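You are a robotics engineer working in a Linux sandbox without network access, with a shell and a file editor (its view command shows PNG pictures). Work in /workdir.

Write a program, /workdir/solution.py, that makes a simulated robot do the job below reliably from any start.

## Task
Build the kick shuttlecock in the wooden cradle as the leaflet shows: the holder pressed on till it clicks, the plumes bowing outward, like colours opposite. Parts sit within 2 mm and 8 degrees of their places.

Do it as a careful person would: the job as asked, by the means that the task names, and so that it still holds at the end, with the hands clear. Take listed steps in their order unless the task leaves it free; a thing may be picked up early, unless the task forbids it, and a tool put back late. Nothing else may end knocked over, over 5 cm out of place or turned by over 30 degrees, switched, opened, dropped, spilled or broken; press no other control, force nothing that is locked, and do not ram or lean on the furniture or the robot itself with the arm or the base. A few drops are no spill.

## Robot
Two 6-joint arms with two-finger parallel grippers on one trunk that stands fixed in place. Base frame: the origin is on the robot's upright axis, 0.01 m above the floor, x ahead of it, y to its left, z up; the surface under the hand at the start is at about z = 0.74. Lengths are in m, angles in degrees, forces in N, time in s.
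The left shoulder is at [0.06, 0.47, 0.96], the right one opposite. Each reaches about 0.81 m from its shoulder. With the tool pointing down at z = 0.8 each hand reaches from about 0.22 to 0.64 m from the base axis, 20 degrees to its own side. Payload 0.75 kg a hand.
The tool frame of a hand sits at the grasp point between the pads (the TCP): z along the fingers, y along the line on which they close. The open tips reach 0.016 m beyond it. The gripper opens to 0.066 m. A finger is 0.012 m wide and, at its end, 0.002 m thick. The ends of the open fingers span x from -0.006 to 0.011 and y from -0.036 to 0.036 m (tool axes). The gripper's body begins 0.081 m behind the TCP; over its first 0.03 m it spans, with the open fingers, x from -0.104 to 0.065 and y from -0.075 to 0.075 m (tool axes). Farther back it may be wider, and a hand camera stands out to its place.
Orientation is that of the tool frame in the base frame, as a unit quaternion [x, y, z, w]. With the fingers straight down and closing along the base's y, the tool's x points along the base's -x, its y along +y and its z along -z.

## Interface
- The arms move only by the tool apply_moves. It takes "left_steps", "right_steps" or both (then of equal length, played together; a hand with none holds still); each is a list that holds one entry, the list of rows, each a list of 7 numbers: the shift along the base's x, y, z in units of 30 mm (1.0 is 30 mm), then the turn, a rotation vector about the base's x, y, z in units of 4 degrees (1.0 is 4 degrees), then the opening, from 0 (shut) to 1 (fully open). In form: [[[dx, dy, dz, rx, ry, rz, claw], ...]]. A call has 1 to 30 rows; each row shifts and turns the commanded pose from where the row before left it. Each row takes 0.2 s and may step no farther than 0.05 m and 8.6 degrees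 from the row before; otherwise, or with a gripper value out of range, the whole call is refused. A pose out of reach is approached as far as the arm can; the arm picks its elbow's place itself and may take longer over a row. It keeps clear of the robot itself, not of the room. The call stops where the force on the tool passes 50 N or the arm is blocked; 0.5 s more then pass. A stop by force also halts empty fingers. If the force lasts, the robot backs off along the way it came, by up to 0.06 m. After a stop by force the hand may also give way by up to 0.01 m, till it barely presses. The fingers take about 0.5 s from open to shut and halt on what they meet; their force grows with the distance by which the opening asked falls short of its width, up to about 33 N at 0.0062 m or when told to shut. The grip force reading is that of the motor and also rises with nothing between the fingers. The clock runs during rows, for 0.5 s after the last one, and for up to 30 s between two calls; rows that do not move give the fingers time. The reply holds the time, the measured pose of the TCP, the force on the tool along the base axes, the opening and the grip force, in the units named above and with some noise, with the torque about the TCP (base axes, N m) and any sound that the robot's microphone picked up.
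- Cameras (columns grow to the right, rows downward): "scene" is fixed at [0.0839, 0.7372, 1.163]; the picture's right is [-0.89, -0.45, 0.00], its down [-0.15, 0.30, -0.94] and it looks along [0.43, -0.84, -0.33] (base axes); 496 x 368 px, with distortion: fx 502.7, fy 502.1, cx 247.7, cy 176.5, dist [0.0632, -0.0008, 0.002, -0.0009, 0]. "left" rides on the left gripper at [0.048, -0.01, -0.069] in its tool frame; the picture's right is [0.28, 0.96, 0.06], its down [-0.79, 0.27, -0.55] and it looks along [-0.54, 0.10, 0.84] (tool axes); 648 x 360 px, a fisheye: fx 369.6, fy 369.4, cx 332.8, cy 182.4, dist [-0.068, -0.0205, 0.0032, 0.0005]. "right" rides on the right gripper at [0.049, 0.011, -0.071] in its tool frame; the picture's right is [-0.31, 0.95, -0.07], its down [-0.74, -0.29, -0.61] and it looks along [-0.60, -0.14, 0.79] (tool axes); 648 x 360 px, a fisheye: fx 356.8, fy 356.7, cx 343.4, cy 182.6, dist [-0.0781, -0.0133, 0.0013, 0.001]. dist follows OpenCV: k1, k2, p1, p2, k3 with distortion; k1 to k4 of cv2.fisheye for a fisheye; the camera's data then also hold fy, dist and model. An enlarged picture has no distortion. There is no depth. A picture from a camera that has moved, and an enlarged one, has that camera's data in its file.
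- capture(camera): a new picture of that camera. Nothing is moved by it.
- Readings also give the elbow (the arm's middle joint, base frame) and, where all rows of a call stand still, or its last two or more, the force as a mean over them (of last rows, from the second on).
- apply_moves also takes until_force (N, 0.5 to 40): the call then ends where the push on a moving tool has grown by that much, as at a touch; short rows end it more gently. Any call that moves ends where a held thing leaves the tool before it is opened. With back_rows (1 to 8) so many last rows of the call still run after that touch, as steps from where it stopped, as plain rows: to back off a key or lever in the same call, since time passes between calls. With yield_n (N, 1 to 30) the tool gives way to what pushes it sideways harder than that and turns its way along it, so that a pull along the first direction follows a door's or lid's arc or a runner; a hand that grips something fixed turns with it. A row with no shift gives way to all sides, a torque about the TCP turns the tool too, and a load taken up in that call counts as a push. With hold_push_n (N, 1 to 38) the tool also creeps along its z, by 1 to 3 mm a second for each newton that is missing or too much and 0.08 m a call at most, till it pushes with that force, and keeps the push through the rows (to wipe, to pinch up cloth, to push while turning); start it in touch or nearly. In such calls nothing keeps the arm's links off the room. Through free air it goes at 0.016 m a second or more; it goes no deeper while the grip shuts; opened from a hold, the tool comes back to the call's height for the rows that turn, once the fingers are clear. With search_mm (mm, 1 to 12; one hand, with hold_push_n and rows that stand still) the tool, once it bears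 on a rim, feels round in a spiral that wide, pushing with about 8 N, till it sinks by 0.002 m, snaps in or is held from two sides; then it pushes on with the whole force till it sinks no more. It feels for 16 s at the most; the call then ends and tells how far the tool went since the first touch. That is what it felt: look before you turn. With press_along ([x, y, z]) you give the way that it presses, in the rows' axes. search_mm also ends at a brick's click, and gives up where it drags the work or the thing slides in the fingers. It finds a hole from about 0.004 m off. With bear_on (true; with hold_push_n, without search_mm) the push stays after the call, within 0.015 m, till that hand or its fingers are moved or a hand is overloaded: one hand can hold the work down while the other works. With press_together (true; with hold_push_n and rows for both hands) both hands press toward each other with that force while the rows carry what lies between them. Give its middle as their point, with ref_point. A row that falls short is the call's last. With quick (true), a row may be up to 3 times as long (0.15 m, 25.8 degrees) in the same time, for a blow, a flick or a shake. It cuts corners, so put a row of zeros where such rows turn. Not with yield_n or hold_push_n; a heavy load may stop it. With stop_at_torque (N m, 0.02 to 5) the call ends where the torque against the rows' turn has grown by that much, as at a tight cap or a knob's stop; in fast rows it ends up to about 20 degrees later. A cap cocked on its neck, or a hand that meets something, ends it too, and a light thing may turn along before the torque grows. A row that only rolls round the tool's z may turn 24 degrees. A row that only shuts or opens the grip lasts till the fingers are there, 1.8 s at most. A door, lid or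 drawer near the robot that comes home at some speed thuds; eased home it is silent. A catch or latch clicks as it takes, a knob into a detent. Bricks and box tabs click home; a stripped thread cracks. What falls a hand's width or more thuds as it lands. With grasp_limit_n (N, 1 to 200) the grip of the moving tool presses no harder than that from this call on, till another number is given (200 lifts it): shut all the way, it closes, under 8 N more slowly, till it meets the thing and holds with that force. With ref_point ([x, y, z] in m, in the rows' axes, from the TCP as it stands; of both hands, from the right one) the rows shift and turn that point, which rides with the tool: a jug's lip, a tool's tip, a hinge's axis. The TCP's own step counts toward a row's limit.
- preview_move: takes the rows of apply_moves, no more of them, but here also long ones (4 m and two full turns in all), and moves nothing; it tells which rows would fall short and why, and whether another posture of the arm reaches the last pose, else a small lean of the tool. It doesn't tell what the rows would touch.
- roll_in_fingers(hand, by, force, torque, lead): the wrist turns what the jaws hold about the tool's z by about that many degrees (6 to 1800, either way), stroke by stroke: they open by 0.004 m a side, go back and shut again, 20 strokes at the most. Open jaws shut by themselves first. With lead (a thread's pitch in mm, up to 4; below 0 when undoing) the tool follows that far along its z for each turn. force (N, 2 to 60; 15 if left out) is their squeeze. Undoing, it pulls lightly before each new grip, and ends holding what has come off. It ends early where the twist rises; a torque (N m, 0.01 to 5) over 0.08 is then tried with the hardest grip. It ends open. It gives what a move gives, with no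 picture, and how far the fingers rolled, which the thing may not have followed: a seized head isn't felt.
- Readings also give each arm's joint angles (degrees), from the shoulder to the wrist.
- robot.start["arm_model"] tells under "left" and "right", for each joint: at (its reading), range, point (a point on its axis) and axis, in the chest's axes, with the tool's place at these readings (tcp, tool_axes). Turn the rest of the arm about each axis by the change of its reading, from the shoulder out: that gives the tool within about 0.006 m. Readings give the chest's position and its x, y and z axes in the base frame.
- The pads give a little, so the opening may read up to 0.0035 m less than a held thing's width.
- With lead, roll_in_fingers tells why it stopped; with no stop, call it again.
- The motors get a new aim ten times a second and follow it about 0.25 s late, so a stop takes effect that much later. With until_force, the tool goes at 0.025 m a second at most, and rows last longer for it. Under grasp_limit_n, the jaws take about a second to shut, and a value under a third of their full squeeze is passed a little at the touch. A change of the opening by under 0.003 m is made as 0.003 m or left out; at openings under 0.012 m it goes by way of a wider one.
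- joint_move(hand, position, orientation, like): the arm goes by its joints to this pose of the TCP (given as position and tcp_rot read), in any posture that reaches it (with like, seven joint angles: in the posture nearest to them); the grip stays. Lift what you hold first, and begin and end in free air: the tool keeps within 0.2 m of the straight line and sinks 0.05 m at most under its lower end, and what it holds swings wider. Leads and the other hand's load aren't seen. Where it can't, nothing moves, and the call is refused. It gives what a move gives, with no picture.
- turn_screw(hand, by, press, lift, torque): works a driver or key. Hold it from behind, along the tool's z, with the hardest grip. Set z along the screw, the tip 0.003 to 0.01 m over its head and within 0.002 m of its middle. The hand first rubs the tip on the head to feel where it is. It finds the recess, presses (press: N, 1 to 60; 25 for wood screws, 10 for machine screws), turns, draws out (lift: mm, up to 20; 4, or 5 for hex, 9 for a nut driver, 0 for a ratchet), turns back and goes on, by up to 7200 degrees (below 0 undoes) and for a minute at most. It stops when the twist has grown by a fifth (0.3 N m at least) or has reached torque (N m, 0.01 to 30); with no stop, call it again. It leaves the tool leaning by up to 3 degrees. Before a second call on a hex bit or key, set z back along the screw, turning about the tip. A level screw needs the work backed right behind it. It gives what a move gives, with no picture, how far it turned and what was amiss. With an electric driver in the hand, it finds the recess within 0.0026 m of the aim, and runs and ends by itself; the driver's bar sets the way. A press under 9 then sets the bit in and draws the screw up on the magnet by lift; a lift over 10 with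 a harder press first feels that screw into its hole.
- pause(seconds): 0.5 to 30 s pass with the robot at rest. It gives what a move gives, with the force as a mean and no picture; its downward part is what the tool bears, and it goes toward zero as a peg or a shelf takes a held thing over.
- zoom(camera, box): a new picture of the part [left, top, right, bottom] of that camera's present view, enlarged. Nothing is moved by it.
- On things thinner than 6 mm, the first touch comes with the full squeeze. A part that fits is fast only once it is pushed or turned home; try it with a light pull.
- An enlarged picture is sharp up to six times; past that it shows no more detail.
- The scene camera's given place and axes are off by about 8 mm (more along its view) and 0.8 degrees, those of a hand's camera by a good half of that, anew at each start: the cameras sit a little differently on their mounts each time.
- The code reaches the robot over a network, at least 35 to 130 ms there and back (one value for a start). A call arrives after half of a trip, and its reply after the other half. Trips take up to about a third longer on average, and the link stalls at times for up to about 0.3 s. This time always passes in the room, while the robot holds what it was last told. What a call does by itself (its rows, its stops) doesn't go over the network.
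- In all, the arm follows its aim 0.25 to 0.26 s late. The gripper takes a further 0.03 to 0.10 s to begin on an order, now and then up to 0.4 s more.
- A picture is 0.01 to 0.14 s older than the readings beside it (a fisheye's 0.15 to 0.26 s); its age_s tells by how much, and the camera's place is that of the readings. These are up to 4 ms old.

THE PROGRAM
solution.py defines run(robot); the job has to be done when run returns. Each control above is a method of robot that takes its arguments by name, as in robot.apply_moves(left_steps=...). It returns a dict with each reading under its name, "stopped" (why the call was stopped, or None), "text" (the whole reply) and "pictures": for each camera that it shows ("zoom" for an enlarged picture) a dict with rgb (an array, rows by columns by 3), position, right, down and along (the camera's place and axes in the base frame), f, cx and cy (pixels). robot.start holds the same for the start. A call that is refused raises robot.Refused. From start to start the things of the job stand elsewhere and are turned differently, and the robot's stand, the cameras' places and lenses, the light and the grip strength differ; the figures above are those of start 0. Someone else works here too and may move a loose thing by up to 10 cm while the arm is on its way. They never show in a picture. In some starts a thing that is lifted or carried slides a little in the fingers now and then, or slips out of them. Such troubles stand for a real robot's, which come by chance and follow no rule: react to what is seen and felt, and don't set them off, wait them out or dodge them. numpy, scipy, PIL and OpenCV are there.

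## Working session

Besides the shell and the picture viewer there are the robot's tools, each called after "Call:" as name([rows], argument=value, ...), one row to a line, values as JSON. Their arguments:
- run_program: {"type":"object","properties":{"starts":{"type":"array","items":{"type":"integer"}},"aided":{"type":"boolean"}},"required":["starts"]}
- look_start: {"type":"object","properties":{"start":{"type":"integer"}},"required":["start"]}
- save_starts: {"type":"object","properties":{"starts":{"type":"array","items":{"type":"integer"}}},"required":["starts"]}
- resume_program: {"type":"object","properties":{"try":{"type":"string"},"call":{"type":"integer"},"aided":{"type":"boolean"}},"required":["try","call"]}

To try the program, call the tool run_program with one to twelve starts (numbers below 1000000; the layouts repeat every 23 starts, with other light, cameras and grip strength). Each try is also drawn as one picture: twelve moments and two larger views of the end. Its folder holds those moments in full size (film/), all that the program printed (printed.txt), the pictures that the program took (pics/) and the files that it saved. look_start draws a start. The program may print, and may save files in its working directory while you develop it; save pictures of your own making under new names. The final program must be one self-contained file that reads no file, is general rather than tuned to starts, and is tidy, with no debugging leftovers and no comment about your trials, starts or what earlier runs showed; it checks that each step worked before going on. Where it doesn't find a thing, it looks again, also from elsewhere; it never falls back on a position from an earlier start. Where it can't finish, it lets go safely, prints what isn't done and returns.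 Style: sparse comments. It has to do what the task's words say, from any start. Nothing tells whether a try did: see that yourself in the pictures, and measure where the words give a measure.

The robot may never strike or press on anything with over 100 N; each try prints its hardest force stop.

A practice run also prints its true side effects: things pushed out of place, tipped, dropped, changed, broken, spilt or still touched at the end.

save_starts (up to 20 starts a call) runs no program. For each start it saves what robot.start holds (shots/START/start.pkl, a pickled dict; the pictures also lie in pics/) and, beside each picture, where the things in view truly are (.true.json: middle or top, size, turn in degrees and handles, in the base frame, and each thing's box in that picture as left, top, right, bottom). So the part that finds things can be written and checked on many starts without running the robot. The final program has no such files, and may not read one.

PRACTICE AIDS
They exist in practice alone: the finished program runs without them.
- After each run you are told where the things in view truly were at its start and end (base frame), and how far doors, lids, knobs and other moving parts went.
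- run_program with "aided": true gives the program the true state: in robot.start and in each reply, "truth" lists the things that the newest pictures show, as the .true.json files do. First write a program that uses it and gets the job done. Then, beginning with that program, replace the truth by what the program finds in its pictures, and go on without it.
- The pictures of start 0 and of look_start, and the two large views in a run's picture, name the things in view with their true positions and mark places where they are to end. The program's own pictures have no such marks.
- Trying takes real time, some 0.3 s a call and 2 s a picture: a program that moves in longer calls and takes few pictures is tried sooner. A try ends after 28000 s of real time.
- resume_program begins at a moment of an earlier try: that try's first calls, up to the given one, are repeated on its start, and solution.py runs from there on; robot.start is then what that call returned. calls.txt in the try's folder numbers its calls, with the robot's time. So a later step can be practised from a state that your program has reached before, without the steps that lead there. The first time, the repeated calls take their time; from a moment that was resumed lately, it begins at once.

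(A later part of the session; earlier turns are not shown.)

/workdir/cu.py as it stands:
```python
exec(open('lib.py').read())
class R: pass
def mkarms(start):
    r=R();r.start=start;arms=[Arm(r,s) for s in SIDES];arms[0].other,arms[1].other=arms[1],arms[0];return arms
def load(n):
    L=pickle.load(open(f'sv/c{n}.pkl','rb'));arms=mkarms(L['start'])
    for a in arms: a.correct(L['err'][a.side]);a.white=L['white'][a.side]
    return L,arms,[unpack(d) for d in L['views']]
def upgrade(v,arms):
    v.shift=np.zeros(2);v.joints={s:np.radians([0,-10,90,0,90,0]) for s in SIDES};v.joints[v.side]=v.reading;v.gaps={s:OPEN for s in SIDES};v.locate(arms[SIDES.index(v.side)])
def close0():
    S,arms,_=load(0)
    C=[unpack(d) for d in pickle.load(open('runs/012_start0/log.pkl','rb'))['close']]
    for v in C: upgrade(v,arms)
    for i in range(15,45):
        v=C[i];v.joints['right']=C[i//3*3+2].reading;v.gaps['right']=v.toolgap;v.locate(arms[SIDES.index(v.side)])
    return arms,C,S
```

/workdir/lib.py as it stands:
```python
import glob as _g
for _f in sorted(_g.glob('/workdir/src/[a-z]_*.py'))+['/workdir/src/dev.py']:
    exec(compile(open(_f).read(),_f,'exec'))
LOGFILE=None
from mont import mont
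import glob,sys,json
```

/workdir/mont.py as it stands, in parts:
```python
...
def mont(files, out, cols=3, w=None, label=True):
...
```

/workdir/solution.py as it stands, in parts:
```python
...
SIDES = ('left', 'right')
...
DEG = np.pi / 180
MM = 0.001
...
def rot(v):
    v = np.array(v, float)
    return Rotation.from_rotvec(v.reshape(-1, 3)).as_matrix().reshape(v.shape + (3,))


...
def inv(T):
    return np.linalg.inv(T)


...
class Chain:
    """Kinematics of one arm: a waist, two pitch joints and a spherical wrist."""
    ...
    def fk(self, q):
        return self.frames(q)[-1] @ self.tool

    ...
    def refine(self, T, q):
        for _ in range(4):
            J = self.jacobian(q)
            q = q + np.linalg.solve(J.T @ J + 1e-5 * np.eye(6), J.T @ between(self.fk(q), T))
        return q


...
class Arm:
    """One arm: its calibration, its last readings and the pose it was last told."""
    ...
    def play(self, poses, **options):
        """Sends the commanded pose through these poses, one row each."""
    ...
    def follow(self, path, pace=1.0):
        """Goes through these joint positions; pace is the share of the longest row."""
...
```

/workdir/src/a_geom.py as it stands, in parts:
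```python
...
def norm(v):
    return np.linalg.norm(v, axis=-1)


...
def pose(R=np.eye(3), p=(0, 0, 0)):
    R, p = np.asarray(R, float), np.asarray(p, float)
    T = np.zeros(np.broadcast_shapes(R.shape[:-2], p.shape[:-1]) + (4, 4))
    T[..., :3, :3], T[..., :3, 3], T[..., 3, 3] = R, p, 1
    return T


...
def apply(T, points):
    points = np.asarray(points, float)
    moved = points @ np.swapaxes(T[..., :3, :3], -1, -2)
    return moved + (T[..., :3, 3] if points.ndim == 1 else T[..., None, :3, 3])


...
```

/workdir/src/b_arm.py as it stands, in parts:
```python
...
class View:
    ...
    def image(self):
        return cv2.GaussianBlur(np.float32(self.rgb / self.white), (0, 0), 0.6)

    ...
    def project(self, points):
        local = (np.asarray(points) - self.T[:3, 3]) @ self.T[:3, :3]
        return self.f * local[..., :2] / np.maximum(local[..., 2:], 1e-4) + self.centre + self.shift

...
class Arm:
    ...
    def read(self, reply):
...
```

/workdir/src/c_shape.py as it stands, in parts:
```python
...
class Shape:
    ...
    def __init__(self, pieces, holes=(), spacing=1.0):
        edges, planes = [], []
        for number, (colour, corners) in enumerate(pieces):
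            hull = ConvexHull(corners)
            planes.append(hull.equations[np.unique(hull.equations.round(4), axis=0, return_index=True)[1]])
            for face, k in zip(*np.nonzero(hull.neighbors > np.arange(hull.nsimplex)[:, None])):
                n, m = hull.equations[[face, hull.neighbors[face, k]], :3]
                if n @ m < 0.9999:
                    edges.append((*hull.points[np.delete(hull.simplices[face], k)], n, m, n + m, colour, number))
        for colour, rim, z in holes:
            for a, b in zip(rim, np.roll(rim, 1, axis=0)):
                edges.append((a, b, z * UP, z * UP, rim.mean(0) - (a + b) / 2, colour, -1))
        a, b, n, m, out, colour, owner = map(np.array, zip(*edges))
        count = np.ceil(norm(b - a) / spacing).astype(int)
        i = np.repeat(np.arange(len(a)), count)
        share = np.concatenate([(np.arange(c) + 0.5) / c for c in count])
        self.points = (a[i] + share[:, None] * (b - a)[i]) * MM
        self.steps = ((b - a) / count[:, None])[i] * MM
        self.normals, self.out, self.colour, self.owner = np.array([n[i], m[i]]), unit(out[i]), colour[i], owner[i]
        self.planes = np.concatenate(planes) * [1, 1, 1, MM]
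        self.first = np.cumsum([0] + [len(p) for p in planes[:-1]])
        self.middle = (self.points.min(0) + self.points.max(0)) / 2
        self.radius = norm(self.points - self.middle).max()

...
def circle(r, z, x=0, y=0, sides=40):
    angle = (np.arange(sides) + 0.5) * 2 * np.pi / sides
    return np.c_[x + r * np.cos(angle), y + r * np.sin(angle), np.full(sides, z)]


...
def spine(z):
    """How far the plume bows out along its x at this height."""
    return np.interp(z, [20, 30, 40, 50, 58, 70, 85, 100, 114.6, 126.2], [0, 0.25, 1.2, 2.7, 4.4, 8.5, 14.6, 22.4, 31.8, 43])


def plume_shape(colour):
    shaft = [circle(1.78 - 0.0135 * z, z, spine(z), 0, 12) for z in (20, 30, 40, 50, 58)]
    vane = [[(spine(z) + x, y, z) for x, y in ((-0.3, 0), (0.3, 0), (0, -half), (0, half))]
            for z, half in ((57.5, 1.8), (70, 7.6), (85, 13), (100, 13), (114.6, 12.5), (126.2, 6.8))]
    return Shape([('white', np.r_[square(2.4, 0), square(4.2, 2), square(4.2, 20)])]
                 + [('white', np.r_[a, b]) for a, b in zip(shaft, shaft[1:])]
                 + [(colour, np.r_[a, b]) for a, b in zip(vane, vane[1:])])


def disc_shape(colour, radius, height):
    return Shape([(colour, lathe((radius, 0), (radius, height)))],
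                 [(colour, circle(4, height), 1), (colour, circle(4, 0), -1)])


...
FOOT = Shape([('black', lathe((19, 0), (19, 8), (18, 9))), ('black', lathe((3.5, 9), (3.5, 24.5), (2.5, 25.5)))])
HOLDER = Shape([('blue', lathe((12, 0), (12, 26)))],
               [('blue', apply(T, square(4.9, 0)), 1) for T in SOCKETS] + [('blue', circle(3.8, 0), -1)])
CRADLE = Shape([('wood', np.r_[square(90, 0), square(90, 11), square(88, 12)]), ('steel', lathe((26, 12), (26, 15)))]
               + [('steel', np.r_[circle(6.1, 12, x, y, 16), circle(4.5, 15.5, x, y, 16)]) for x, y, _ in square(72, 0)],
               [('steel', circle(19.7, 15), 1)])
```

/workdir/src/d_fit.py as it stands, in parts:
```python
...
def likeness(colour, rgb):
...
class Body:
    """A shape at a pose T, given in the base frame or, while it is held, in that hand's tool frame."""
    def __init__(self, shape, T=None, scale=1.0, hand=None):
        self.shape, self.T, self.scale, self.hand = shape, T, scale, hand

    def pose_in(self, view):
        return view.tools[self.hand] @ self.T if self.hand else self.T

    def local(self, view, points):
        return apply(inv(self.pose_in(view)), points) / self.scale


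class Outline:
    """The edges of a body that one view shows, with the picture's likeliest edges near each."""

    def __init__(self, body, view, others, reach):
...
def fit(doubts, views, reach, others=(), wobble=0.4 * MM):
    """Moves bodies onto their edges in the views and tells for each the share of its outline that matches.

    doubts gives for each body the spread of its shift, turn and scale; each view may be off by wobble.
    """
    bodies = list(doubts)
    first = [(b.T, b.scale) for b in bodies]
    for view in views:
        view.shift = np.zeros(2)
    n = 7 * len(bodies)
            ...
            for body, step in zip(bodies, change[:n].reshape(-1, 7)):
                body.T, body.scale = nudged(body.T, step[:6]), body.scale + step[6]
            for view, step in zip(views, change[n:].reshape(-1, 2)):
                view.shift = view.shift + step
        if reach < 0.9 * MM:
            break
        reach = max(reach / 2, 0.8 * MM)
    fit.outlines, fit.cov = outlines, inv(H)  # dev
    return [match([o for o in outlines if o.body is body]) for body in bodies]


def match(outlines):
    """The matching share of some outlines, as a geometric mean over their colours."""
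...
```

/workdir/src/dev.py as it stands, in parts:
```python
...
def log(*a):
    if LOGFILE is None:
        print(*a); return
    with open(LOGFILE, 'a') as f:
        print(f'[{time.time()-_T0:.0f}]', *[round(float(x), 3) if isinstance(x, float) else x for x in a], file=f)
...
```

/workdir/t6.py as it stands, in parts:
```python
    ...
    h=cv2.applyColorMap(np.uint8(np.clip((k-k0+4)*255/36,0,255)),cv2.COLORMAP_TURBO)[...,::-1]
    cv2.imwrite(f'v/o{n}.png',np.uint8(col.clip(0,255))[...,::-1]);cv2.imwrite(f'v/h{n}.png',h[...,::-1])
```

View /workdir/v/m.png

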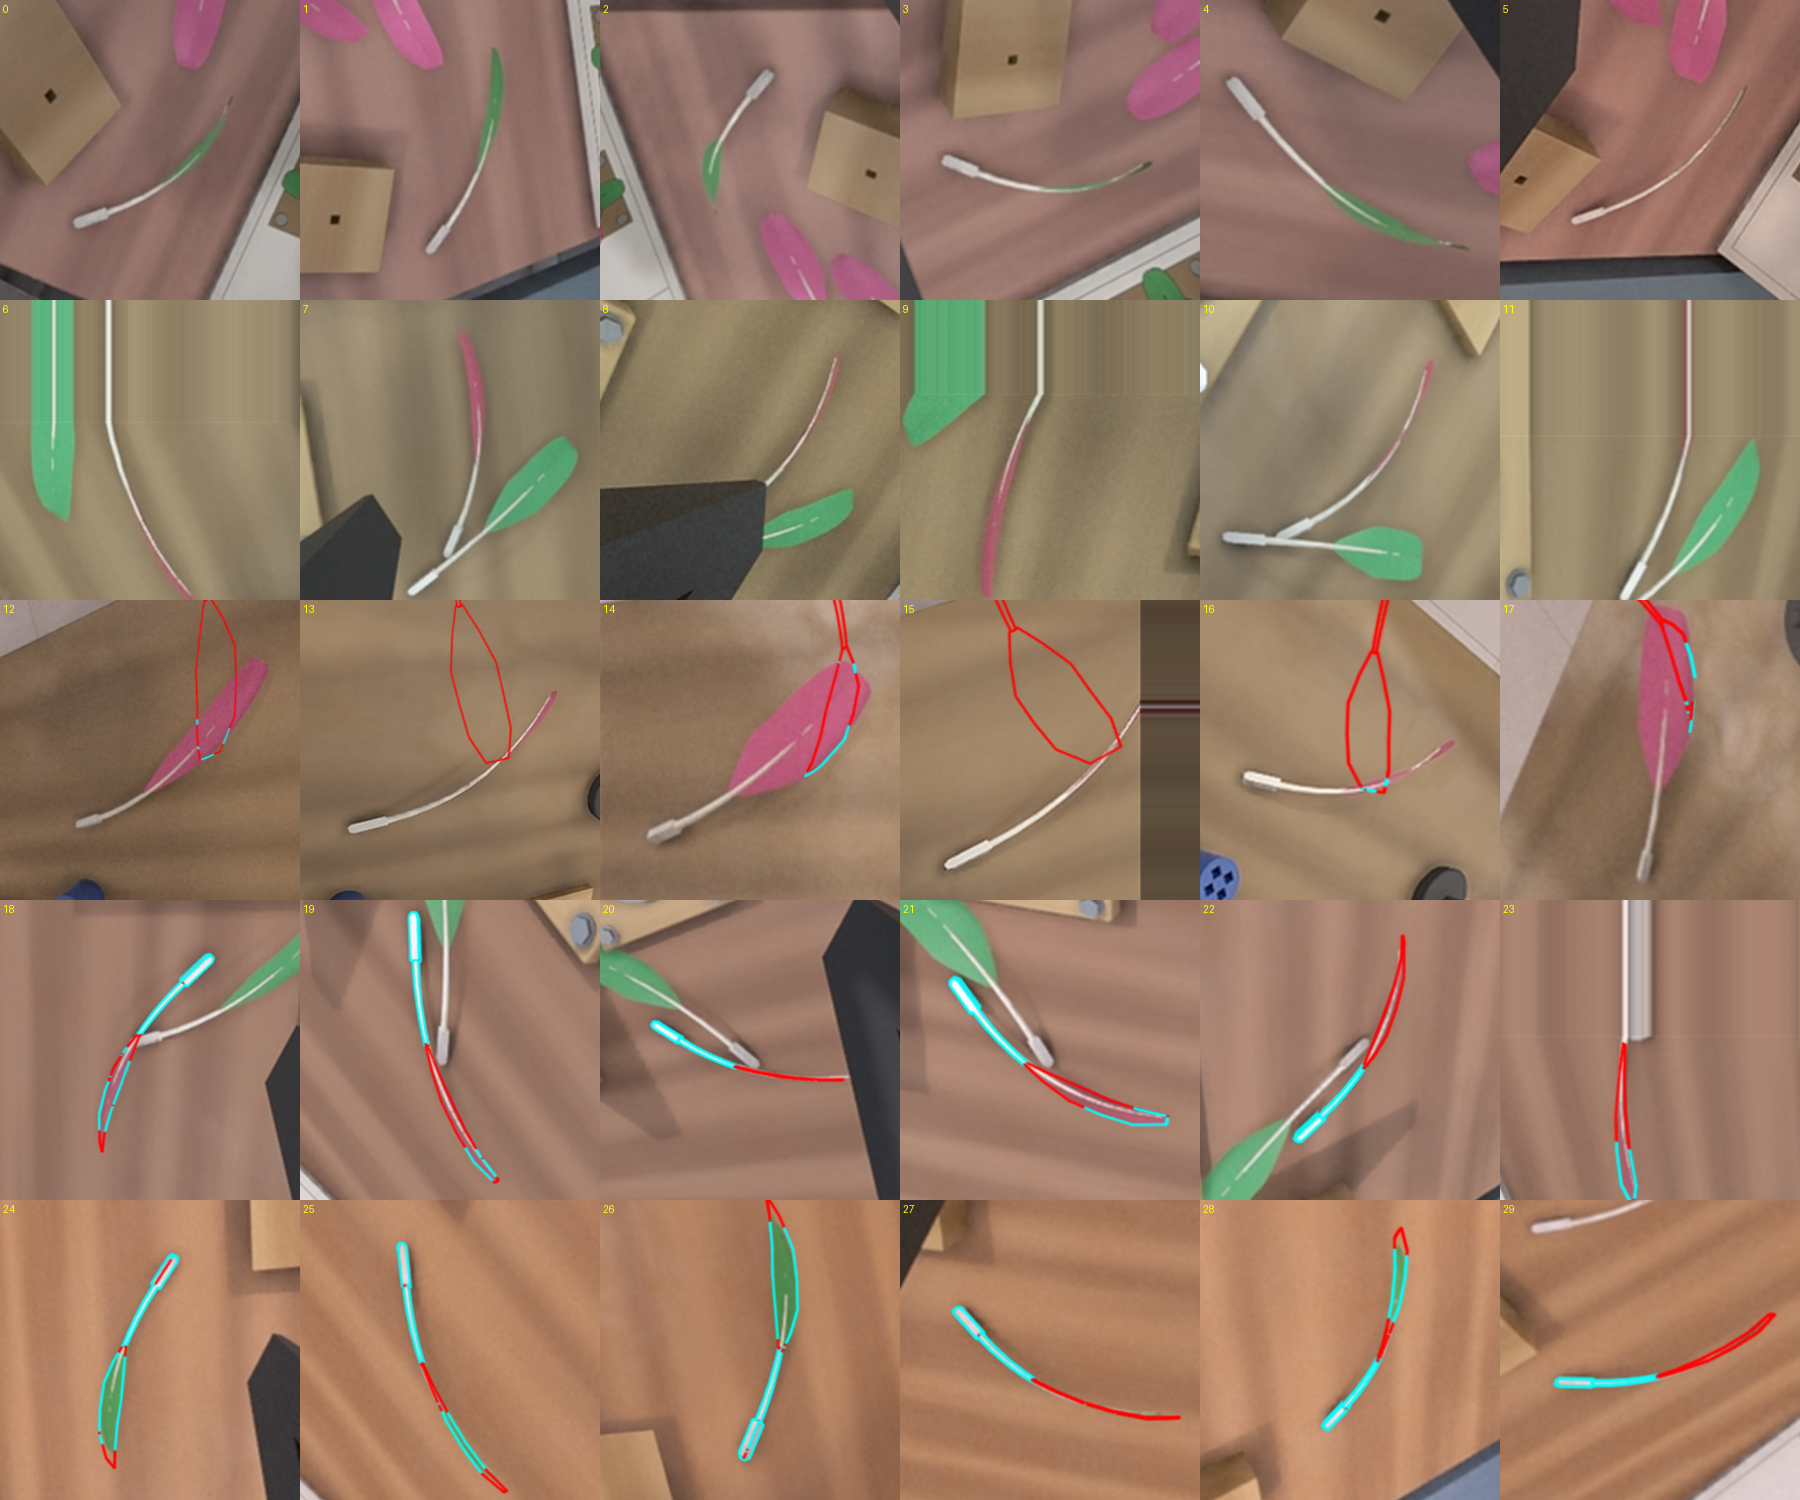

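```bash
cd /workdir && python - <<'E'
s=open('src/c_shape.py').read()
s=s.replace("for z in (20, 30, 40, 50, 58)]","for z in (20, 30, 40, 50, 58, 70, 85)]")
open('src/c_shape.py','w').write(s)
E
cat > src/e_find.py <<'E'


# ---------------------------------------------------------------- finding the parts

LOOSE = np.r_[[10 * MM] * 3, [20 * DEG] * 3, 1e-5]
LEVEL = np.r_[[10 * MM] * 3, 0.3 * DEG, 0.3 * DEG, 20 * DEG, 1e-5]
ANY_SIZE = np.r_[np.zeros(6), 0.05]


def sample(image, uv):
    flat = np.float32(uv).reshape(-1, 2)
    rows = np.resize(flat, (len(flat) // 4096 + 1, min(len(flat), 4096), 2))
    return cv2.remap(image, rows, None, cv2.INTER_LINEAR).ravel()[:len(flat)].reshape(uv.shape[:-1])


@lru_cache(120)
def colour_map(view, colour, blur):
    if blur:
        return cv2.GaussianBlur(colour_map(view, colour, 0), (0, 0), blur * view.f) * view.clear
    return likeness(colour, view.image)


def evidence(views, colour, points, blur=0.002):
    """How much the views agree that these points of the room have this colour."""
    total = count = 0
    for view in views:
        uv = view.project(points)
        total, count = total + sample(colour_map(view, colour, blur), uv), count + sample(view.clear, uv)
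    return total / np.maximum(count + 0.3, 2.5)


def showing(views, point, most=8):
    good = [v for v in views if sample(v.clear, v.project([point]))[0] > 0.5]
    return sorted(good, key=lambda v: norm(v.T[:3, 3] - point))[:most]


class Part(Body):
    """A body that can be looked for by a ring of its colour; mark is that ring's middle."""

    def __init__(self, name, shape, colour, mark, radii=(0, 0)):
        super().__init__(shape)
        self.name, self.colour, self.mark, self.radii = name, colour, np.array(mark) * MM, np.array(radii) * MM

    def marked_at(self, R, place):
        return pose(R, place - R @ self.mark * self.scale)

    def patterns(self, x, y):
        r, (inner, outer) = np.hypot(x, y), self.radii * self.scale
        yield (r >= inner) & (r <= outer), (r < inner - 4 * MM) | (abs(r - outer - 8 * MM) < 4 * MM)

    def spots(self, views, low, high):
        """The places in a box whose colours look most like this part's."""
        cell = np.array([2.5, 2.5, 4]) * MM
        points = np.stack(np.meshgrid(*map(np.arange, low, high, cell), indexing='ij'), axis=-1)
        colour = np.stack([evidence(views, self.colour, layer) for layer in np.moveaxis(points, 2, 0)], axis=-1)
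        score = np.max([cv2.filter2D(colour, -1, on / on.sum() - off / off.sum())
                        for on, off in self.patterns(*np.mgrid[-16:17, -16:17] * cell[0])], axis=0)
        peaks = (score == ndimage.maximum_filter(score, (7, 7, 5))) & (score > 0.12)
        return points[peaks][np.argsort(-score[peaks])]

    def guesses(self, views, place, fallen):
        turns = np.array([(0, 0, spin) for spin in (0, 30, 60)] + [(0, 180, 0)] * fallen
                         + [(yaw, tilt, 0) for yaw in range(0, 360, 40) for tilt in (40, 90, 135)] * fallen)
        return self.marked_at(Rotation.from_euler('ZYZ', turns, degrees=True).as_matrix(), place)

    def search(self, views, low, high, others=(), count=1, fallen=False, doubt=0):
        """Bodies like this one in a box, each with its match to the views, the best first."""
        found, tried = [], 0
        for place in self.spots(views, low, high):
            sure, near = [b for b in found if b.match > 0.65], showing(views, place)
            if len(sure) >= count or tried == 10:
                break
            if len(near) < 2 or any(b.shows(self.colour, place) for b in sure + list(others)):
                continue
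            tried += 1
            for T in self.guesses(near, place, fallen):
                body = Body(self.shape, T, self.scale)
                fit({body: (LEVEL if abs(T[2, 2]) > 0.999 else LOOSE) + doubt}, near, 5 * MM, others)
                rivals = [b for b in found if b.shows(self.colour, apply(body.T, self.mark * body.scale))]
                if all(b.match < body.match for b in rivals):
                    found = [b for b in found if b not in rivals] + [body]
        return sorted(found, key=lambda b: -b.match)


class Plume(Part):
    def __init__(self, vane):
        super().__init__(vane + ' plume', plume_shape(vane), 'white', (0, 0, 25))
        self.vane = vane

    def patterns(self, x, y):
        for angle in np.arange(0, 180, 10) * DEG:
            along, across = abs(x * np.cos(angle) + y * np.sin(angle)), abs(y * np.cos(angle) - x * np.sin(angle))
            yield (along < 22 * MM) & (across < 1.3 * MM), (along < 22 * MM) & (abs(across - 6 * MM) < 2 * MM)

    def guesses(self, views, place, fallen):
        """The pose that puts shaft and vane on their colours, by a random search."""
        rng = np.random.default_rng(0)
        shaft = np.array([(spine(z), 0, z) for z in (2, 8, 15, 25, 35, 45, 54, 62)]) * MM * self.scale
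        vane = np.array([(spine(z), y, z) for z, w in ((72, 4), (88, 9), (108, 9), (120, 4)) for y in (-w, w)])
        vane = vane * MM * self.scale
        R = Rotation.from_euler('ZYZ', rng.uniform((0, 50, 0), (360, 120, 360), (20000, 3)), degrees=True).as_matrix()
        places = place + rng.normal(0, MM, (20000, 3)) + R[:, :, 2] * rng.normal(0, 8 * MM, (20000, 1))
        for blur in np.repeat([0.008, 0.005, 0.002], 3):
            T = self.marked_at(R, places)
            score = np.sqrt(evidence(views, 'white', apply(T, shaft), blur)).mean(1) ** 3
            score *= 0.02 + np.sqrt(evidence(views, self.vane, apply(T, vane), blur)).mean(1)
            best = np.repeat(np.argsort(-score)[:100], 20)
            R = R[best] @ rot(rng.normal(0, [5 * blur, 5 * blur, 50 * blur], (2000, 3)))
            places = places[best] + rng.normal(0, 0.15 * blur, (2000, 3)) + R[:, :, 2] * rng.normal(0, 2 * MM, (2000, 1))
        return T[best[:1]]
E
python - <<'E'
s=open('/workdir/src/d_fit.py').read()
s=s.replace("""        self.shape, self.T, self.scale, self.hand = shape, T, scale, hand
""","""        self.shape, self.T, self.scale, self.hand, self.match = shape, T, scale, hand, 0.0
""")
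s=s.replace("""        return apply(inv(self.pose_in(view)), points) / self.scale
""","""        return apply(inv(self.pose_in(view)), points) / self.scale

    def shows(self, colour, point):
        gaps = self.shape.gaps(apply(inv(self.T), point) / self.scale)
        return np.any((gaps < 4 * MM) & (self.shape.paint == colour))
""")
s=s.replace("""    return [match([o for o in outlines if o.body is body]) for body in bodies]
""","""    for body in bodies:
        body.match = match([o for o in outlines if o.body is body])
""").replace("in the views and tells for each the share","in the views and notes for each the share")
open('/workdir/src/d_fit.py','w').write(s)
s=open('/workdir/src/c_shape.py').read()
s=s.replace("""        self.first = np""","""        self.paint = np.array([colour for colour, _ in pieces])
        self.first = np""")
open('/workdir/src/c_shape.py','w').write(s)
E
cat > t12.py <<'E'
exec(open('cu.py').read())
P=[Part('cradle',CRADLE,'steel',(0,0,15),(20,26)),Part('rubber foot',FOOT,'black',(0,0,7),(0,17)),Part('feather holder',HOLDER,'blue',(0,0,14),(0,11)),
Part('red disc',disc_shape('red',18,3),'red',(0,0,3),(4,17)),Part('yellow disc',disc_shape('yellow',18,3),'yellow',(0,0,3),(4,17)),Part('steel washer',disc_shape('steel',14,2),'steel',(0,0,2),(4,13)),Plume('pink'),Plume('green')]
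for n in sys.argv[1:]:
    L,arms,V=load(n);tr=L['start'].get('truth',[]);t=time.time();o=[];others=[]
    for p in P:
        c={'s':3,'p':2,'g':2}.get(p.name[0],1)
        F=p.search(V,(.2,-.5,.738),(.75,.45,.8),others,c,doubt=ANY_SIZE);others+=F[:c]
        ok=lambda T:any(norm(apply(T,p.shape.middle)-x['centre'])<.014 for x in tr if x['name']==p.name)
        o.append(p.name[:3]+' '+' '.join(f'{b.match*100:.0f}'+'*'*ok(b.T)+f'({b.scale*1000:.0f})'*(k<1) for k,b in enumerate(F[:c+1])))
    print(n,f'{time.time()-t:.0f}s',[round(x['size'][1]/.24*1000) for x in tr if x['name']=='peg board'],'|'.join(o),flush=True)
E
export OMP_NUM_THREADS=1; (python t12.py 0 1 2 3 4 5 6 7 8 & python t12.py 9 10 12 13 14 15 16 17 18 19; wait) | sort -n
```

```text
0 23s [963] cra 80(953)|rub 81*(959)|fea 75*(952)|red 83*(938)|yel 86*(944)|ste 87*(941) 85 85|pin 85*(960) 83*|gre 53*(972) 22 18
1 27s [983] cra 70(975)|rub 83*(983)|fea 70*(975)|red 74*(961)|yel 87*(972)|ste 86*(963) 84 84|pin 76*(983) 65* 9|gre 72*(983) 62* 36
2 24s [929] cra 69(919)|rub 80*(928)|fea 73*(928)|red 74*(910)|yel 87*(911)|ste 87*(911) 85 84|pin 73*(932) 19 12|gre 79*(926) 72* 23
3 22s [1021] cra 72(1013)|rub 84*(1019)|fea 80*(1013)|red 87*(996)|yel 88*(1007)|ste 87*(1003) 85 84|pin 80*(1015) 71* 17|gre 86*(1020) 72*
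4 21s [1029] cra 70(1021)|rub 83*(1025)|fea 76*(1038)|red 80*(1009)|yel 75*(1018)|ste 85*(1011) 84 84|pin 74*(1026) 71* 8|gre 75*(1030) 74*
5 20s [1046] cra 66(1038)|rub 80*(1043)|fea 72*(1040)|red 87*(1028)|yel 87*(1035)|ste 87*(1034) 84 83|pin 79*(1043) 74* 1|gre 75*(1048) 74*
6 26s [1054] cra 76(1050)|rub 84*(1054)|fea 77*(1051)|red 87*(1036)|yel 81*(1033)|ste 87*(1038) 84 83|pin 84*(1060) 60* 22|gre 75*(1057) 61* 23
7 26s [979] cra 72(970)|rub 82*(978)|fea 77*(973)|red 80*(960)|yel 76*(958)|ste 87*(960) 84 84|pin 65*(981) 41* 17|gre 73*(978) 22 21
8 25s [1000] cra 79(993)|rub 83*(1006)|fea 72*(999)|red 88*(991)|yel 86*(989)|ste 87*(985) 83 83|pin 43*(1009) 23 10|gre 81*(1002) 26 25
9 23s [] cra 72(986)|rub 82(989)|fea 73(1005)|red 71(972)|yel 83(974)|ste 86(970) 84 84|pin 65(990) 59 17|gre 80(991) 74
10 27s [1017] cra 63(1022) 22|rub 82*(1016)|fea 80*(1010)|red 85*(994)|yel 88*(1002)|ste 87*(1002) 84 84|pin 79*(1016) 75* 14|gre 83*(1019) 73*
12 24s [1058] cra 71(1044)|rub 85*(1053)|fea 74*(1050)|red 82*(1038)|yel 87*(1040)|ste 86*(1037) 83 82|pin 63*(1064) 59* 16|gre 84*(1056) 80* 17
13 19s [963] cra 76(956)|rub 84*(960)|fea 70*(959)|red 85*(943)|yel 88*(950)|ste 87*(947) 84 83|pin 77*(964) 76* 22|gre 71*(964) 69*
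14 23s [996] cra 73(987)|rub 82*(995)|fea 54*(983) 20|red 83*(976)|yel 88*(978)|ste 87*(976) 84 84|pin 65*(991) 56* 2|gre 84*(997) 77*
15 27s [1054] cra 76(1047)|rub 80*(1054)|fea 79*(1052)|red 85*(1029)|yel 80*(1037)|ste 87*(1041) 85 84|pin 27(992) 11 2|gre 16(905) 12 12
16 26s [1000] cra 72(990)|rub 71*(1005)|fea 75*(996)|red 83*(987)|yel 72*(969)|ste 85*(981) 84 83|pin 75*(1000) 49* 10|gre 79*(1002) 78* 23
17 22s [1038] cra 71(1028)|rub 83*(1035)|fea 74*(1032)|red 87*(1021)|yel 86*(1010)|ste 86*(1014) 85 84|pin 82*(1039) 78* 2|gre 70*(1037) 59* 20
18 22s [929] cra 74(923)|rub 82*(932)|fea 71*(928)|red 86*(914)|yel 89*(923)|ste 88*(913) 84 41 39|pin 77*(931) 75* 5|gre 73*(931) 66* 1
19 23s [975] cra 70(967)|rub 83*(979)|fea 80*(974)|red 81*(961)|yel 79*(950)|ste 87*(958) 85 84|pin 80*(978) 12 11|gre 78*(978) 77* 21
```

```bash
cd /workdir && cat > t14.py <<'E'
exec(open('cu.py').read())
ims=[]
for n in [0,2,7,8,15,19]:
    L,arms,V=load(n);p=Plume('pink')
    S=p.spots(V,(.2,-.5,.738),(.75,.45,.8));im=cv2.imread(f'v/o{n}.png')[...,::-1].copy()
    for k,s in enumerate(S[:40]):
        u=(int((.5-s[1])/.0015),int((.76-s[0])/.0015));cv2.circle(im,u,3,(255,0,0),-1);cv2.putText(im,str(k),(u[0]+3,u[1]+10),0,.4,(0,0,255))
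    ims.append(im);print(n,len(S))
mont(ims,'v/m.png',3,600)
E
python t14.py
```

```text
0 228
2 191
7 187
8 178
15 202
19 196
```

View /workdir/v/m.png

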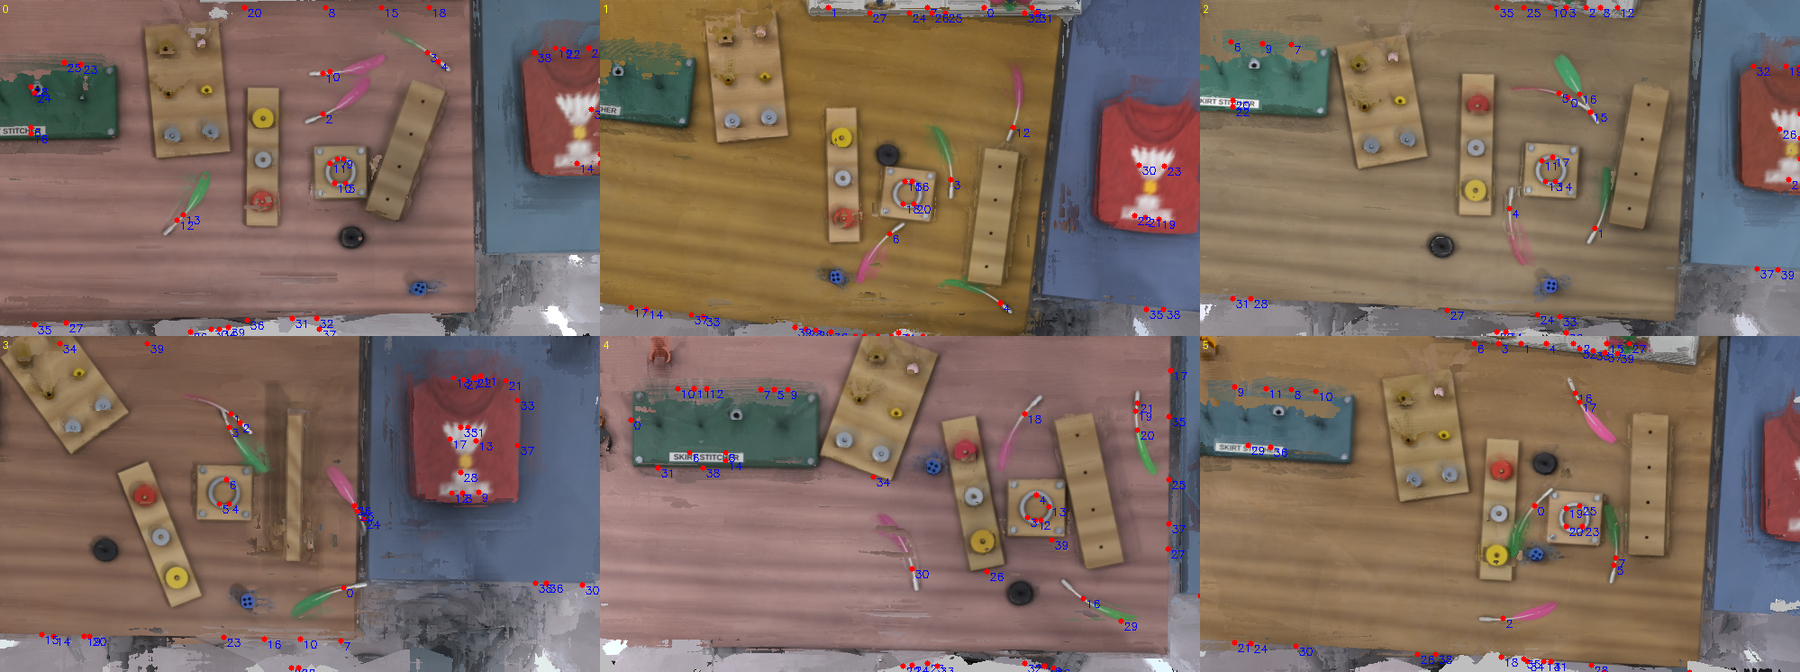

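```bash
cd /workdir && python - <<'E'
s=open('src/e_find.py').read()
s=s.replace("""    return likeness(colour, view.image)
""","""    like = likeness(colour, view.image)
    if colour == 'white':
        pale = view.image.min(-1)
        ridge = cv2.morphologyEx(pale, cv2.MORPH_TOPHAT, np.ones((int(0.02 * view.f) * 2 + 1,) * 2))
        like *= np.clip(5 * ridge / (pale + 0.01) - 0.4, 0, 1)
    return like
""")
s=s.replace("""        score = np.max([cv2.filter2D(colour, -1, on / on.sum() - off / off.sum())
                        for on, off in self.patterns(*np.mgrid[-16:17, -16:17] * cell[0])], axis=0)
        peaks = (score == ndimage.maximum_filter(score, (7, 7, 5))) & (score > 0.12)
        return points[peaks][np.argsort(-score[peaks])]
""","""        score = np.max([cv2.filter2D(colour, -1, on / on.sum() - off / off.sum())
                        for on, off in self.patterns(*np.mgrid[-16:17, -16:17] * cell[0])], axis=0)
        peaks = (score == ndimage.maximum_filter(score, (7, 7, 5))) & (score > 0.12)
        return points[peaks][np.argsort(-score[peaks] * self.promise(views, points[peaks]))]

    def promise(self, views, places):
        return 1
""")
s=s.replace("""    def guesses(self, views, place, fallen):
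        \"\"\"The pose""","""    def promise(self, views, places):
        \"\"\"How much of the vane's colour lies at the right distance from each place.\"\"\"
        round_it = np.concatenate([circle(r, z, sides=120) for r in (65, 80) for z in range(-16, 21, 4)]) * MM
        return np.clip([evidence(views, self.vane, place + round_it).max() for place in places], 0.02, 0.4)

    def guesses(self, views, place, fallen):
        \"\"\"The pose""")
open('src/e_find.py','w').write(s)
E
export OMP_NUM_THREADS=1; (python t12.py 0 1 2 3 4 5 6 7 8 & python t12.py 9 10 12 13 14 15 16 17 18 19; wait) | sort -n | sed 's/cra.*|fea/fea/;s/|red.*|pin/|pin/'
```

```text
0 25s [963] fea 75*(952)|pin 85*(960) 83*|gre 81*(959) 53* 37
1 25s [983] fea 70*(975)|pin 76*(983) 65*|gre 73*(983) 62* 36
2 21s [929] fea 73*(928)|pin 73*(932) 73* 16|gre 79*(926) 77*
3 20s [1021] fea 80*(1013)|pin 80*(1015) 71*|gre 85*(1020) 72*
4 20s [1029] fea 76*(1038)|pin 74*(1026) 71* 2|gre 75*(1030) 74*
5 20s [1046] fea 72*(1040)|pin 79*(1043) 74*|gre 75*(1048) 74*
6 28s [1054] fea 77*(1051)|pin 84*(1060) 60* 22|gre 75*(1057) 61* 21
7 25s [979] fea 77*(973)|pin 65*(981) 41* 28*|gre 82*(983) 73* 25
8 25s [1000] fea 72*(999)|pin 71*(1003) 43* 41|gre 83*(1005) 81*
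9 25s [] fea 73(1005)|pin 63(987) 59 26|gre 80(991) 74
10 26s [1017] fea 80*(1010)|pin 79*(1016) 75*|gre 83*(1019) 73*
12 24s [1058] fea 74*(1050)|pin 63*(1064) 59* 16|gre 84*(1056) 81*
13 20s [963] fea 70*(959)|pin 77*(964) 76*|gre 71*(964) 69*
14 24s [996] fea 54*(983) 20|pin 65*(991) 62* 2|gre 84*(997) 77*
15 21s [1054] fea 79*(1052)|pin 73(1060) 70*|gre 82(1064) 78*
16 24s [1000] fea 75*(996)|pin 75*(1000) 48* 28|gre 79*(1002) 78*
17 24s [1038] fea 74*(1032)|pin 82*(1039) 78*|gre 70*(1037) 59* 24
18 24s [929] fea 71*(928)|pin 77*(931) 75*|gre 73*(931) 66*
19 21s [975] fea 80*(974)|pin 84*(979) 80*|gre 78*(978) 77*
```

```bash
cd /workdir && cat > t14.py <<'E'
exec(open('cu.py').read())
c=2*np.pi/4096
for n in [0,1,2]:
    L,arms,V=load(n)
    for s in SIDES:
        q=np.array([v.joints[s] for v in V if v.side==s])
        z=np.exp(2j*np.pi*q/c).mean(0);print(n,s,abs(z),np.angle(z)/2/np.pi)
print(L['start']['arm_model']['left']);print({k:v for k,v in L['start']['pictures']['left'].items() if k!='rgb'});print(L['start']['left_joint angles'],L['start']['left_tcp_rot'])
E
python t14.py; ls runs exp; ls runs/008*
```

```text
0 left [0.19 0.15 0.15 0.06 0.18 0.45] [-0.32  0.33 -0.27 -0.39  0.37  0.21]
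0 right [0.16 0.39 0.11 0.25 0.13 0.55] [-0.05  0.39 -0.18 -0.35 -0.11  0.27]
1 left [0.23 0.17 0.05 0.49 0.2  0.21] [-0.1  -0.08 -0.02 -0.15  0.22  0.04]
1 right [0.09 0.35 0.14 0.45 0.29 0.32] [ 0.31  0.29 -0.35  0.48  0.38 -0.15]
2 left [0.16 0.34 0.37 0.09 0.16 0.17] [ 0.31 -0.02 -0.44 -0.05 -0.1  -0.02]
2 right [0.21 0.21 0.23 0.09 0.26 0.5 ] [-0.37  0.13 -0.5   0.07 -0.39  0.1 ]
{'at': [51.73, 16.29, 0.0, 80.31, 0.14, 84.72, 51.45], 'range': [[-175.0, 175.0], [-104.0, 70.0], [0.0, 0.0], [2.0, 178.0], [-175.0, 175.0], [-105.0, 126.0], [-175.0, 175.0]], 'point': [[0.06, 0.47, -0.0481], [0.06, 0.47, 0.0], [0.06, 0.47, 0.0], [0.1475, 0.3591, 0.2712], [0.2706, 0.2031, 0.2483], [0.3321, 0.1251, 0.2368], [0.3304, 0.1268, 0.132]], 'axis': [[0.0, 0.0, -1.0], [0.7851, 0.6194, 0.0], [0.0, 0.0, 0.0], [0.7851, 0.6194, 0.0], [-0.6153, 0.7799, 0.115], [0.7849, 0.6196, -0.0024], [0.0161, -0.0166, 0.9997]], 'slides': [False, False, False, False, False, False, False], 'tcp': [0.329, 0.1284, 0.0371], 'tool_axes': [[-0.9999, 0.0037, 0.0154], [0.004, 0.9999, 0.0165], [-0.0153, 0.0166, -0.9997]]}
{'position': array([0.28, 0.11, 1.06]), 'right': array([-0.26,  0.96,  0.07]), 'down': array([0.78, 0.16, 0.61]), 'along': array([ 0.57,  0.21, -0.79]), 'f': 389.2, 'cx': 333.8, 'cy': 182.0, 'fy': 389.1, 'dist': array([-0.09, -0.01,  0.  ,  0.  ]), 'model': 'fisheye', 'age_s': 0.212}
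[51.7, 16.3, 0.0, 80.3, 0.1, 84.7, 51.4] [0.002, 1.0, 0.008, -0.008]
exp:
survey.py

runs:
002_start1
003_start0
004_start0
005_start0
005_start2
006_start0
006_start2
008_start0
009_start0
010_start0
011_start0
012_start0
013_start0
013_start2
014_start1
014_start10
014_start12
014_start13
014_start14
014_start3
014_start4
014_start5
014_start6
014_start7
014_start8
014_start9
015_start15
015_start16
015_start17
015_start18
015_start19
calls.txt
film
film.png
pics
printed.txt
solution.py
```

```bash
cd /workdir && cat > build.sh <<'E'
#!/bin/bash
# ./build.sh [exp.py]  dev build;  ./build.sh final
if [ "$1" = final ]; then cat src/[a-z]_*.py | grep -v '# dev$' > solution.py; else cat src/[a-z]_*.py src/dev.py $@ > solution.py; fi
python -m py_compile solution.py
E
chmod +x build.sh; cat > exp/fric.py <<'E'
def run(robot):
    import os
    log(os.getcwd(),os.path.exists('/workdir/sv/c0.pkl'),os.cpu_count())
    arms=[Arm(robot,s) for s in SIDES];arms[0].other,arms[1].other=arms[1],arms[0]
    a=arms[1];arms[0].follow([np.radians([0,-10,90,0,90,0])])
    q=np.radians([45,38,55,0,55,0]);a.follow([q]);log(a.T[:3,3],a.T[:3,2])
    rng=np.random.default_rng(0);D=[];qc=q.copy();way=np.ones(6)
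    for k in range(260):
        way=np.where(rng.random(6)<.12,-way,way);way=np.where(abs(qc-q)>2.5*DEG,np.sign(q-qc),way)
        new=qc+way*rng.choice([0,.06,.12,.25,.5,1],6,p=[.15,.3,.2,.15,.1,.1])*DEG
        n=1 if k%40<20 else 5
        r=a.play(list(a.chain.fk(np.linspace(qc,new,n+1)[1:]))+[a.chain.fk(new)]);qc=new
        q1=a.q.copy()
        if k%10==0: a.read(robot.pause(seconds=1.0))
        D.append((a.chain.refine(a.command,q),q1,a.q,np.radians(r['right_joint angles'])[Chain.USED],np.r_[a.force,r['right_torque']]))
    np.save('D.npy',np.array(D));log(r['text'])
E
./build.sh exp/fric.py
```

```text
(no output)
```

Call:
run_program(starts=[0,2], aided=true)

```text
start 0: the program ran to its end; ended at 409 s after 288 calls; force stops 0; side effects: none; picture: runs/016_start0/film.png
truly, at the start (base frame, m): rubber foot middle [0.358, -0.084, 0.753], turned -109.0 degrees; steel washer middle [0.487, 0.064, 0.758], turned -73.0 degrees; red disc middle [0.418, 0.065, 0.759], turned 81.0 degrees; yellow disc middle [0.556, 0.064, 0.759], turned -72.0 degrees; pink plume middle [0.586, -0.059, 0.743], turned 7.0 degrees; green plume middle [0.415, 0.192, 0.743], turned 28.0 degrees; pink plume middle [0.646, -0.075, 0.743], turned -14.0 degrees; green plume middle [0.669, -0.19, 0.743], turned 123.0 degrees; feather holder middle [0.274, -0.198, 0.753], turned 111.0 degrees; peg board middle [0.493, 0.065, 0.752], turned -90.0 degrees; feather block middle [0.504, -0.173, 0.751], turned -110.0 degrees; tension disc middle [0.533, 0.152, 0.76], turned 95.0 degrees; tension disc middle [0.527, 0.215, 0.76], turned 95.0 degrees; tension buffer middle [0.602, 0.159, 0.754], turned 95.0 degrees; brass pillar middle [0.596, 0.222, 0.762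], turned 95.0 degrees; parts board middle [0.604, 0.191, 0.753], turned -85.0 degrees
truly, at the end (base frame, m): rubber foot middle [0.358, -0.084, 0.753], turned -109.0 degrees; steel washer middle [0.487, 0.064, 0.758], turned -73.0 degrees; red disc middle [0.418, 0.065, 0.759], turned 81.0 degrees; yellow disc middle [0.556, 0.064, 0.759], turned -72.0 degrees; pink plume middle [0.586, -0.059, 0.743], turned 7.0 degrees; green plume middle [0.415, 0.192, 0.743], turned 28.0 degrees; pink plume middle [0.646, -0.075, 0.743], turned -14.0 degrees; green plume middle [0.669, -0.19, 0.743], turned 123.0 degrees; feather holder middle [0.274, -0.198, 0.753], turned 111.0 degrees; peg board middle [0.493, 0.065, 0.752], turned -90.0 degrees; feather block middle [0.504, -0.173, 0.751], turned -110.0 degrees; tension disc middle [0.533, 0.152, 0.76], turned 95.0 degrees; tension buffer middle [0.602, 0.159, 0.754], turned 95.0 degrees; thread guide middle [0.677, 0.166, 0.778], turned 95.0 degrees; tension disc middle [0.527, 0.215, 0.76], turned 95.0 degrees; parts board middle [0.604, 0.191, 0.753], turned -85.0 degrees

start 2: the program ran to its end; ended at 405 s after 288 calls; force stops 0; side effects: none; picture: runs/016_start2/film.png
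truly, at the start (base frame, m): rubber foot middle [0.503, 0.018, 0.762], turned -94.0 degrees; steel washer middle [0.465, 0.093, 0.768], turned 125.0 degrees; red disc middle [0.398, 0.092, 0.768], turned 106.0 degrees; yellow disc middle [0.533, 0.095, 0.768], turned 99.0 degrees; pink plume middle [0.586, -0.189, 0.755], turned 61.0 degrees; green plume middle [0.265, -0.129, 0.755], turned 133.0 degrees; pink plume middle [0.34, 0.03, 0.755], turned -150.0 degrees; green plume middle [0.49, -0.072, 0.755], turned 81.0 degrees; feather holder middle [0.3, 0.106, 0.762], turned 52.0 degrees; feather block middle [0.398, -0.156, 0.76], turned -98.0 degrees; peg board middle [0.471, 0.093, 0.761], turned -89.0 degrees; tension disc middle [0.567, 0.215, 0.769], turned 95.0 degrees; tension disc middle [0.562, 0.276, 0.769], turned 95.0 degrees; tension buffer middle [0.634, 0.221, 0.764], turned 95.0 degrees; brass pillar middle [0.629, 0.282, 0.773], turned 95.0 degrees; parts board middle [0.636, 0.252, 0.762], turned -85.0 degrees
truly, at the end (base frame, m): rubber foot middle [0.503, 0.018, 0.762], turned -94.0 degrees; steel washer middle [0.465, 0.093, 0.768], turned 125.0 degrees; red disc middle [0.398, 0.092, 0.768], turned 106.0 degrees; yellow disc middle [0.533, 0.095, 0.768], turned 99.0 degrees; pink plume middle [0.586, -0.189, 0.755], turned 61.0 degrees; green plume middle [0.265, -0.129, 0.755], turned 133.0 degrees; pink plume middle [0.34, 0.03, 0.755], turned -150.0 degrees; green plume middle [0.49, -0.072, 0.755], turned 81.0 degrees; feather holder middle [0.3, 0.106, 0.762], turned 52.0 degrees; peg board middle [0.471, 0.093, 0.761], turned -89.0 degrees; feather block middle [0.398, -0.156, 0.76], turned -98.0 degrees; tension disc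 middle [0.567, 0.215, 0.769], turned 95.0 degrees; tension buffer middle [0.634, 0.221, 0.764], turned 95.0 degrees; leaflet middle [0.84, -0.081, 0.893], turned -91.0 degrees; tension disc middle [0.562, 0.276, 0.769], turned 95.0 degrees; thread guide middle [0.705, 0.227, 0.787], turned 95.0 degrees
```

```bash
cd /workdir && cat runs/016_start0/log.txt; cat plot.py; cat > t14.py <<'E'
import numpy as np,cv2
ims=[]
D=np.degrees(np.load('runs/016_start0/D.npy'))
print(abs(D[:,2]-D[:,1]).max(0), (D[:,3]-D[:,1]).std(0))
im=np.full((6*200,1820,3),255,np.uint8)
for j in range(6):
    for k,c in ((0,(0,0,255)),(2,(255,0,0))):
        y=D[:130,k,j]-D[:130,0,j].mean();P=np.c_[np.arange(130)*14,200*j+100-y*30].astype(np.int32);cv2.polylines(im,[P],False,c,1,cv2.LINE_AA)
    y=(D[:130,0,j]-D[:130,2,j]);P=np.c_[np.arange(130)*14,200*j+100-y*90].astype(np.int32);cv2.line(im,(0,200*j+100),(1820,200*j+100),(180,180,180))
    mv=np.r_[0,np.diff(D[:130,2,j])]
    for p,m in zip(P,mv): cv2.circle(im,tuple(map(int,p)),3,(0,150,0) if abs(m)>.06 else (150,150,150),-1)
cv2.imwrite('v/m.png',im)
for n in (0,2):
  D=np.degrees(np.load(f'runs/016_start{n}/D.npy'));lead=(D[:,0]-D[:,2])[1:];mv=np.diff(D[:,2],axis=0);st=np.diff(D[:,0],axis=0)
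  for j in range(6):
    print(n,j,*[f'{lead[m,j].mean():.2f}±{lead[m,j].std():.2f}({m.sum()})' for s in (1,-1) for lo,hi in ((.06,.2),(.2,.5),(.5,3)) for m in [(s*mv[:,j]>lo)&(s*mv[:,j]<hi)]],'stuck',np.percentile(lead[abs(mv[:,j])<.05,j],[1,99]).round(2))
E
python t14.py
```

```text
[0] /workdir/runs/016_start0 True 2
[3] [ 0.51 -0.02  0.97] [ 0.36  0.37 -0.86]
[183] time: 408.5
left_position: [0.4006, 0.4674, 1.1228]
left_tcp_rot: [-0.001, 0.997, -0.009, 0.082]
left_contact_force: [4.3, -0.8, 2.4]
left_torque: [0.01, 0.03, 0.07]
left_finger_gap: 0.066
left_gripper_force: 0.0
left_joint angles: [-0.2, -8.7, 0.0, 88.3, 1.1, 91.1, 0.0]
left_elbow: [0.073, 0.47, 1.266]
right_position: [0.5092, -0.0275, 0.9698]
right_tcp_rot: [-0.393, 0.879, 0.089, 0.257]
right_contact_force: [4.2, 3.3, 2.3]
right_torque: [-0.1, 0.09, 0.03]
right_finger_gap: 0.066
right_gripper_force: 0.0
right_joint angles: [44.9, 36.8, 0.0, 58.0, -1.2, 53.8, -2.8]
right_elbow: [0.2211, -0.31, 1.1651]
right joints allow a turn about the tool's z of: [170.0, -170.0]
chest position: [0.0, -0.0, 0.96]
chest axes: [[1.0, 0.0, 0.0], [0.0, 1.0, 0.0], [0.0, 0.0, 1.0]]
import numpy as np, cv2
def plot(series,title='',size=(500,300)):
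    W,H=size;im=np.full((H,W,3),255,np.uint8)
    lo=min(np.min(s) for s in series);hi=max(np.max(s) for s in series)+1e-6
    st=10**np.floor(np.log10((hi-lo)/3))
    Y=lambda v:int(H-15-(v-lo)/(hi-lo)*(H-35))
    for k,g in enumerate(np.arange(np.ceil(lo/st)*st,hi,st)):
        cv2.line(im,(30,Y(g)),(W,Y(g)),(225,225,225))
        if (hi-lo)/st<15 or k%2==0: cv2.putText(im,f'{g:.3g}',(0,Y(g)+3),0,0.35,(0,0,0))
    for s,c in zip(series,[(255,0,0),(0,160,0),(0,0,255),(0,0,0),(200,0,200),(0,180,180)]):
        P=np.array([(35+i*(W-40)/max(1,len(s)-1),Y(v)) for i,v in enumerate(s)],np.int32)
        cv2.polylines(im,[P],False,c,1,cv2.LINE_AA)
        for p in P: cv2.circle(im,tuple(map(int,p)),1,c,-1)
    cv2.putText(im,title,(40,12),0,0.5,(0,0,0));return im
[0.01298618 0.01715537 0.04186117 0.04855496 0.10907777 0.0606504 ] [0.0292851  0.03006486 0.02963156 0.02394508 0.02664963 0.02545883]
0 0 0.52±0.10(22) 0.53±0.05(14) 0.51±0.08(17) 0.07±0.05(27) 0.07±0.09(17) 0.10±0.09(15) stuck [-0.07  0.66]
0 1 -0.10±0.40(18) -0.09±0.10(16) 0.14±0.15(6) -1.34±0.35(18) -1.46±0.10(12) -1.57±0.18(10) stuck [-1.82  0.11]
0 2 -0.41±0.20(28) -0.41±0.23(24) -0.42±0.22(19) -0.79±0.20(27) -0.83±0.28(24) -0.82±0.31(18) stuck [-1.44 -0.05]
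0 3 -1.10±0.16(32) -1.11±0.13(32) -1.01±0.19(29) -1.07±0.22(36) -1.09±0.22(25) -1.09±0.21(33) stuck [-1.45 -0.62]
0 4 0.21±0.28(33) 0.15±0.23(41) 0.11±0.31(31) 0.29±0.23(30) 0.26±0.24(38) 0.14±0.30(31) stuck [-0.39  0.91]
0 5 1.03±0.21(46) 1.00±0.23(18) 1.06±0.25(20) 0.80±0.22(26) 0.77±0.15(25) 0.72±0.19(20) stuck [0.32 1.42]
2 0 0.65±0.05(16) 0.66±0.07(13) 0.61±0.06(16) 0.14±0.06(31) 0.14±0.07(15) 0.18±0.09(14) stuck [0.06 0.75]
2 1 -0.41±0.54(13) -0.06±0.18(18) -0.01±0.16(4) -1.58±0.22(19) -1.59±0.16(14) -1.67±0.17(7) stuck [-1.87  0.1 ]
2 2 0.04±0.24(27) 0.03±0.29(28) 0.08±0.29(19) -0.18±0.20(35) -0.13±0.26(27) -0.03±0.23(20) stuck [-0.68  0.56]
2 3 -1.63±0.14(26) -1.63±0.17(39) -1.55±0.18(22) -1.60±0.19(27) -1.62±0.22(40) -1.70±0.19(26) stuck [-2.1  -1.21]
2 4 -0.45±0.28(32) -0.55±0.27(49) -0.56±0.35(32) -0.38±0.22(30) -0.41±0.26(36) -0.40±0.27(37) stuck [-0.77  0.1 ]
2 5 1.39±0.22(40) 1.39±0.23(29) 1.38±0.20(17) 1.22±0.20(26) 1.18±0.16(30) 1.16±0.21(17) stuck [0.71 1.81]
```

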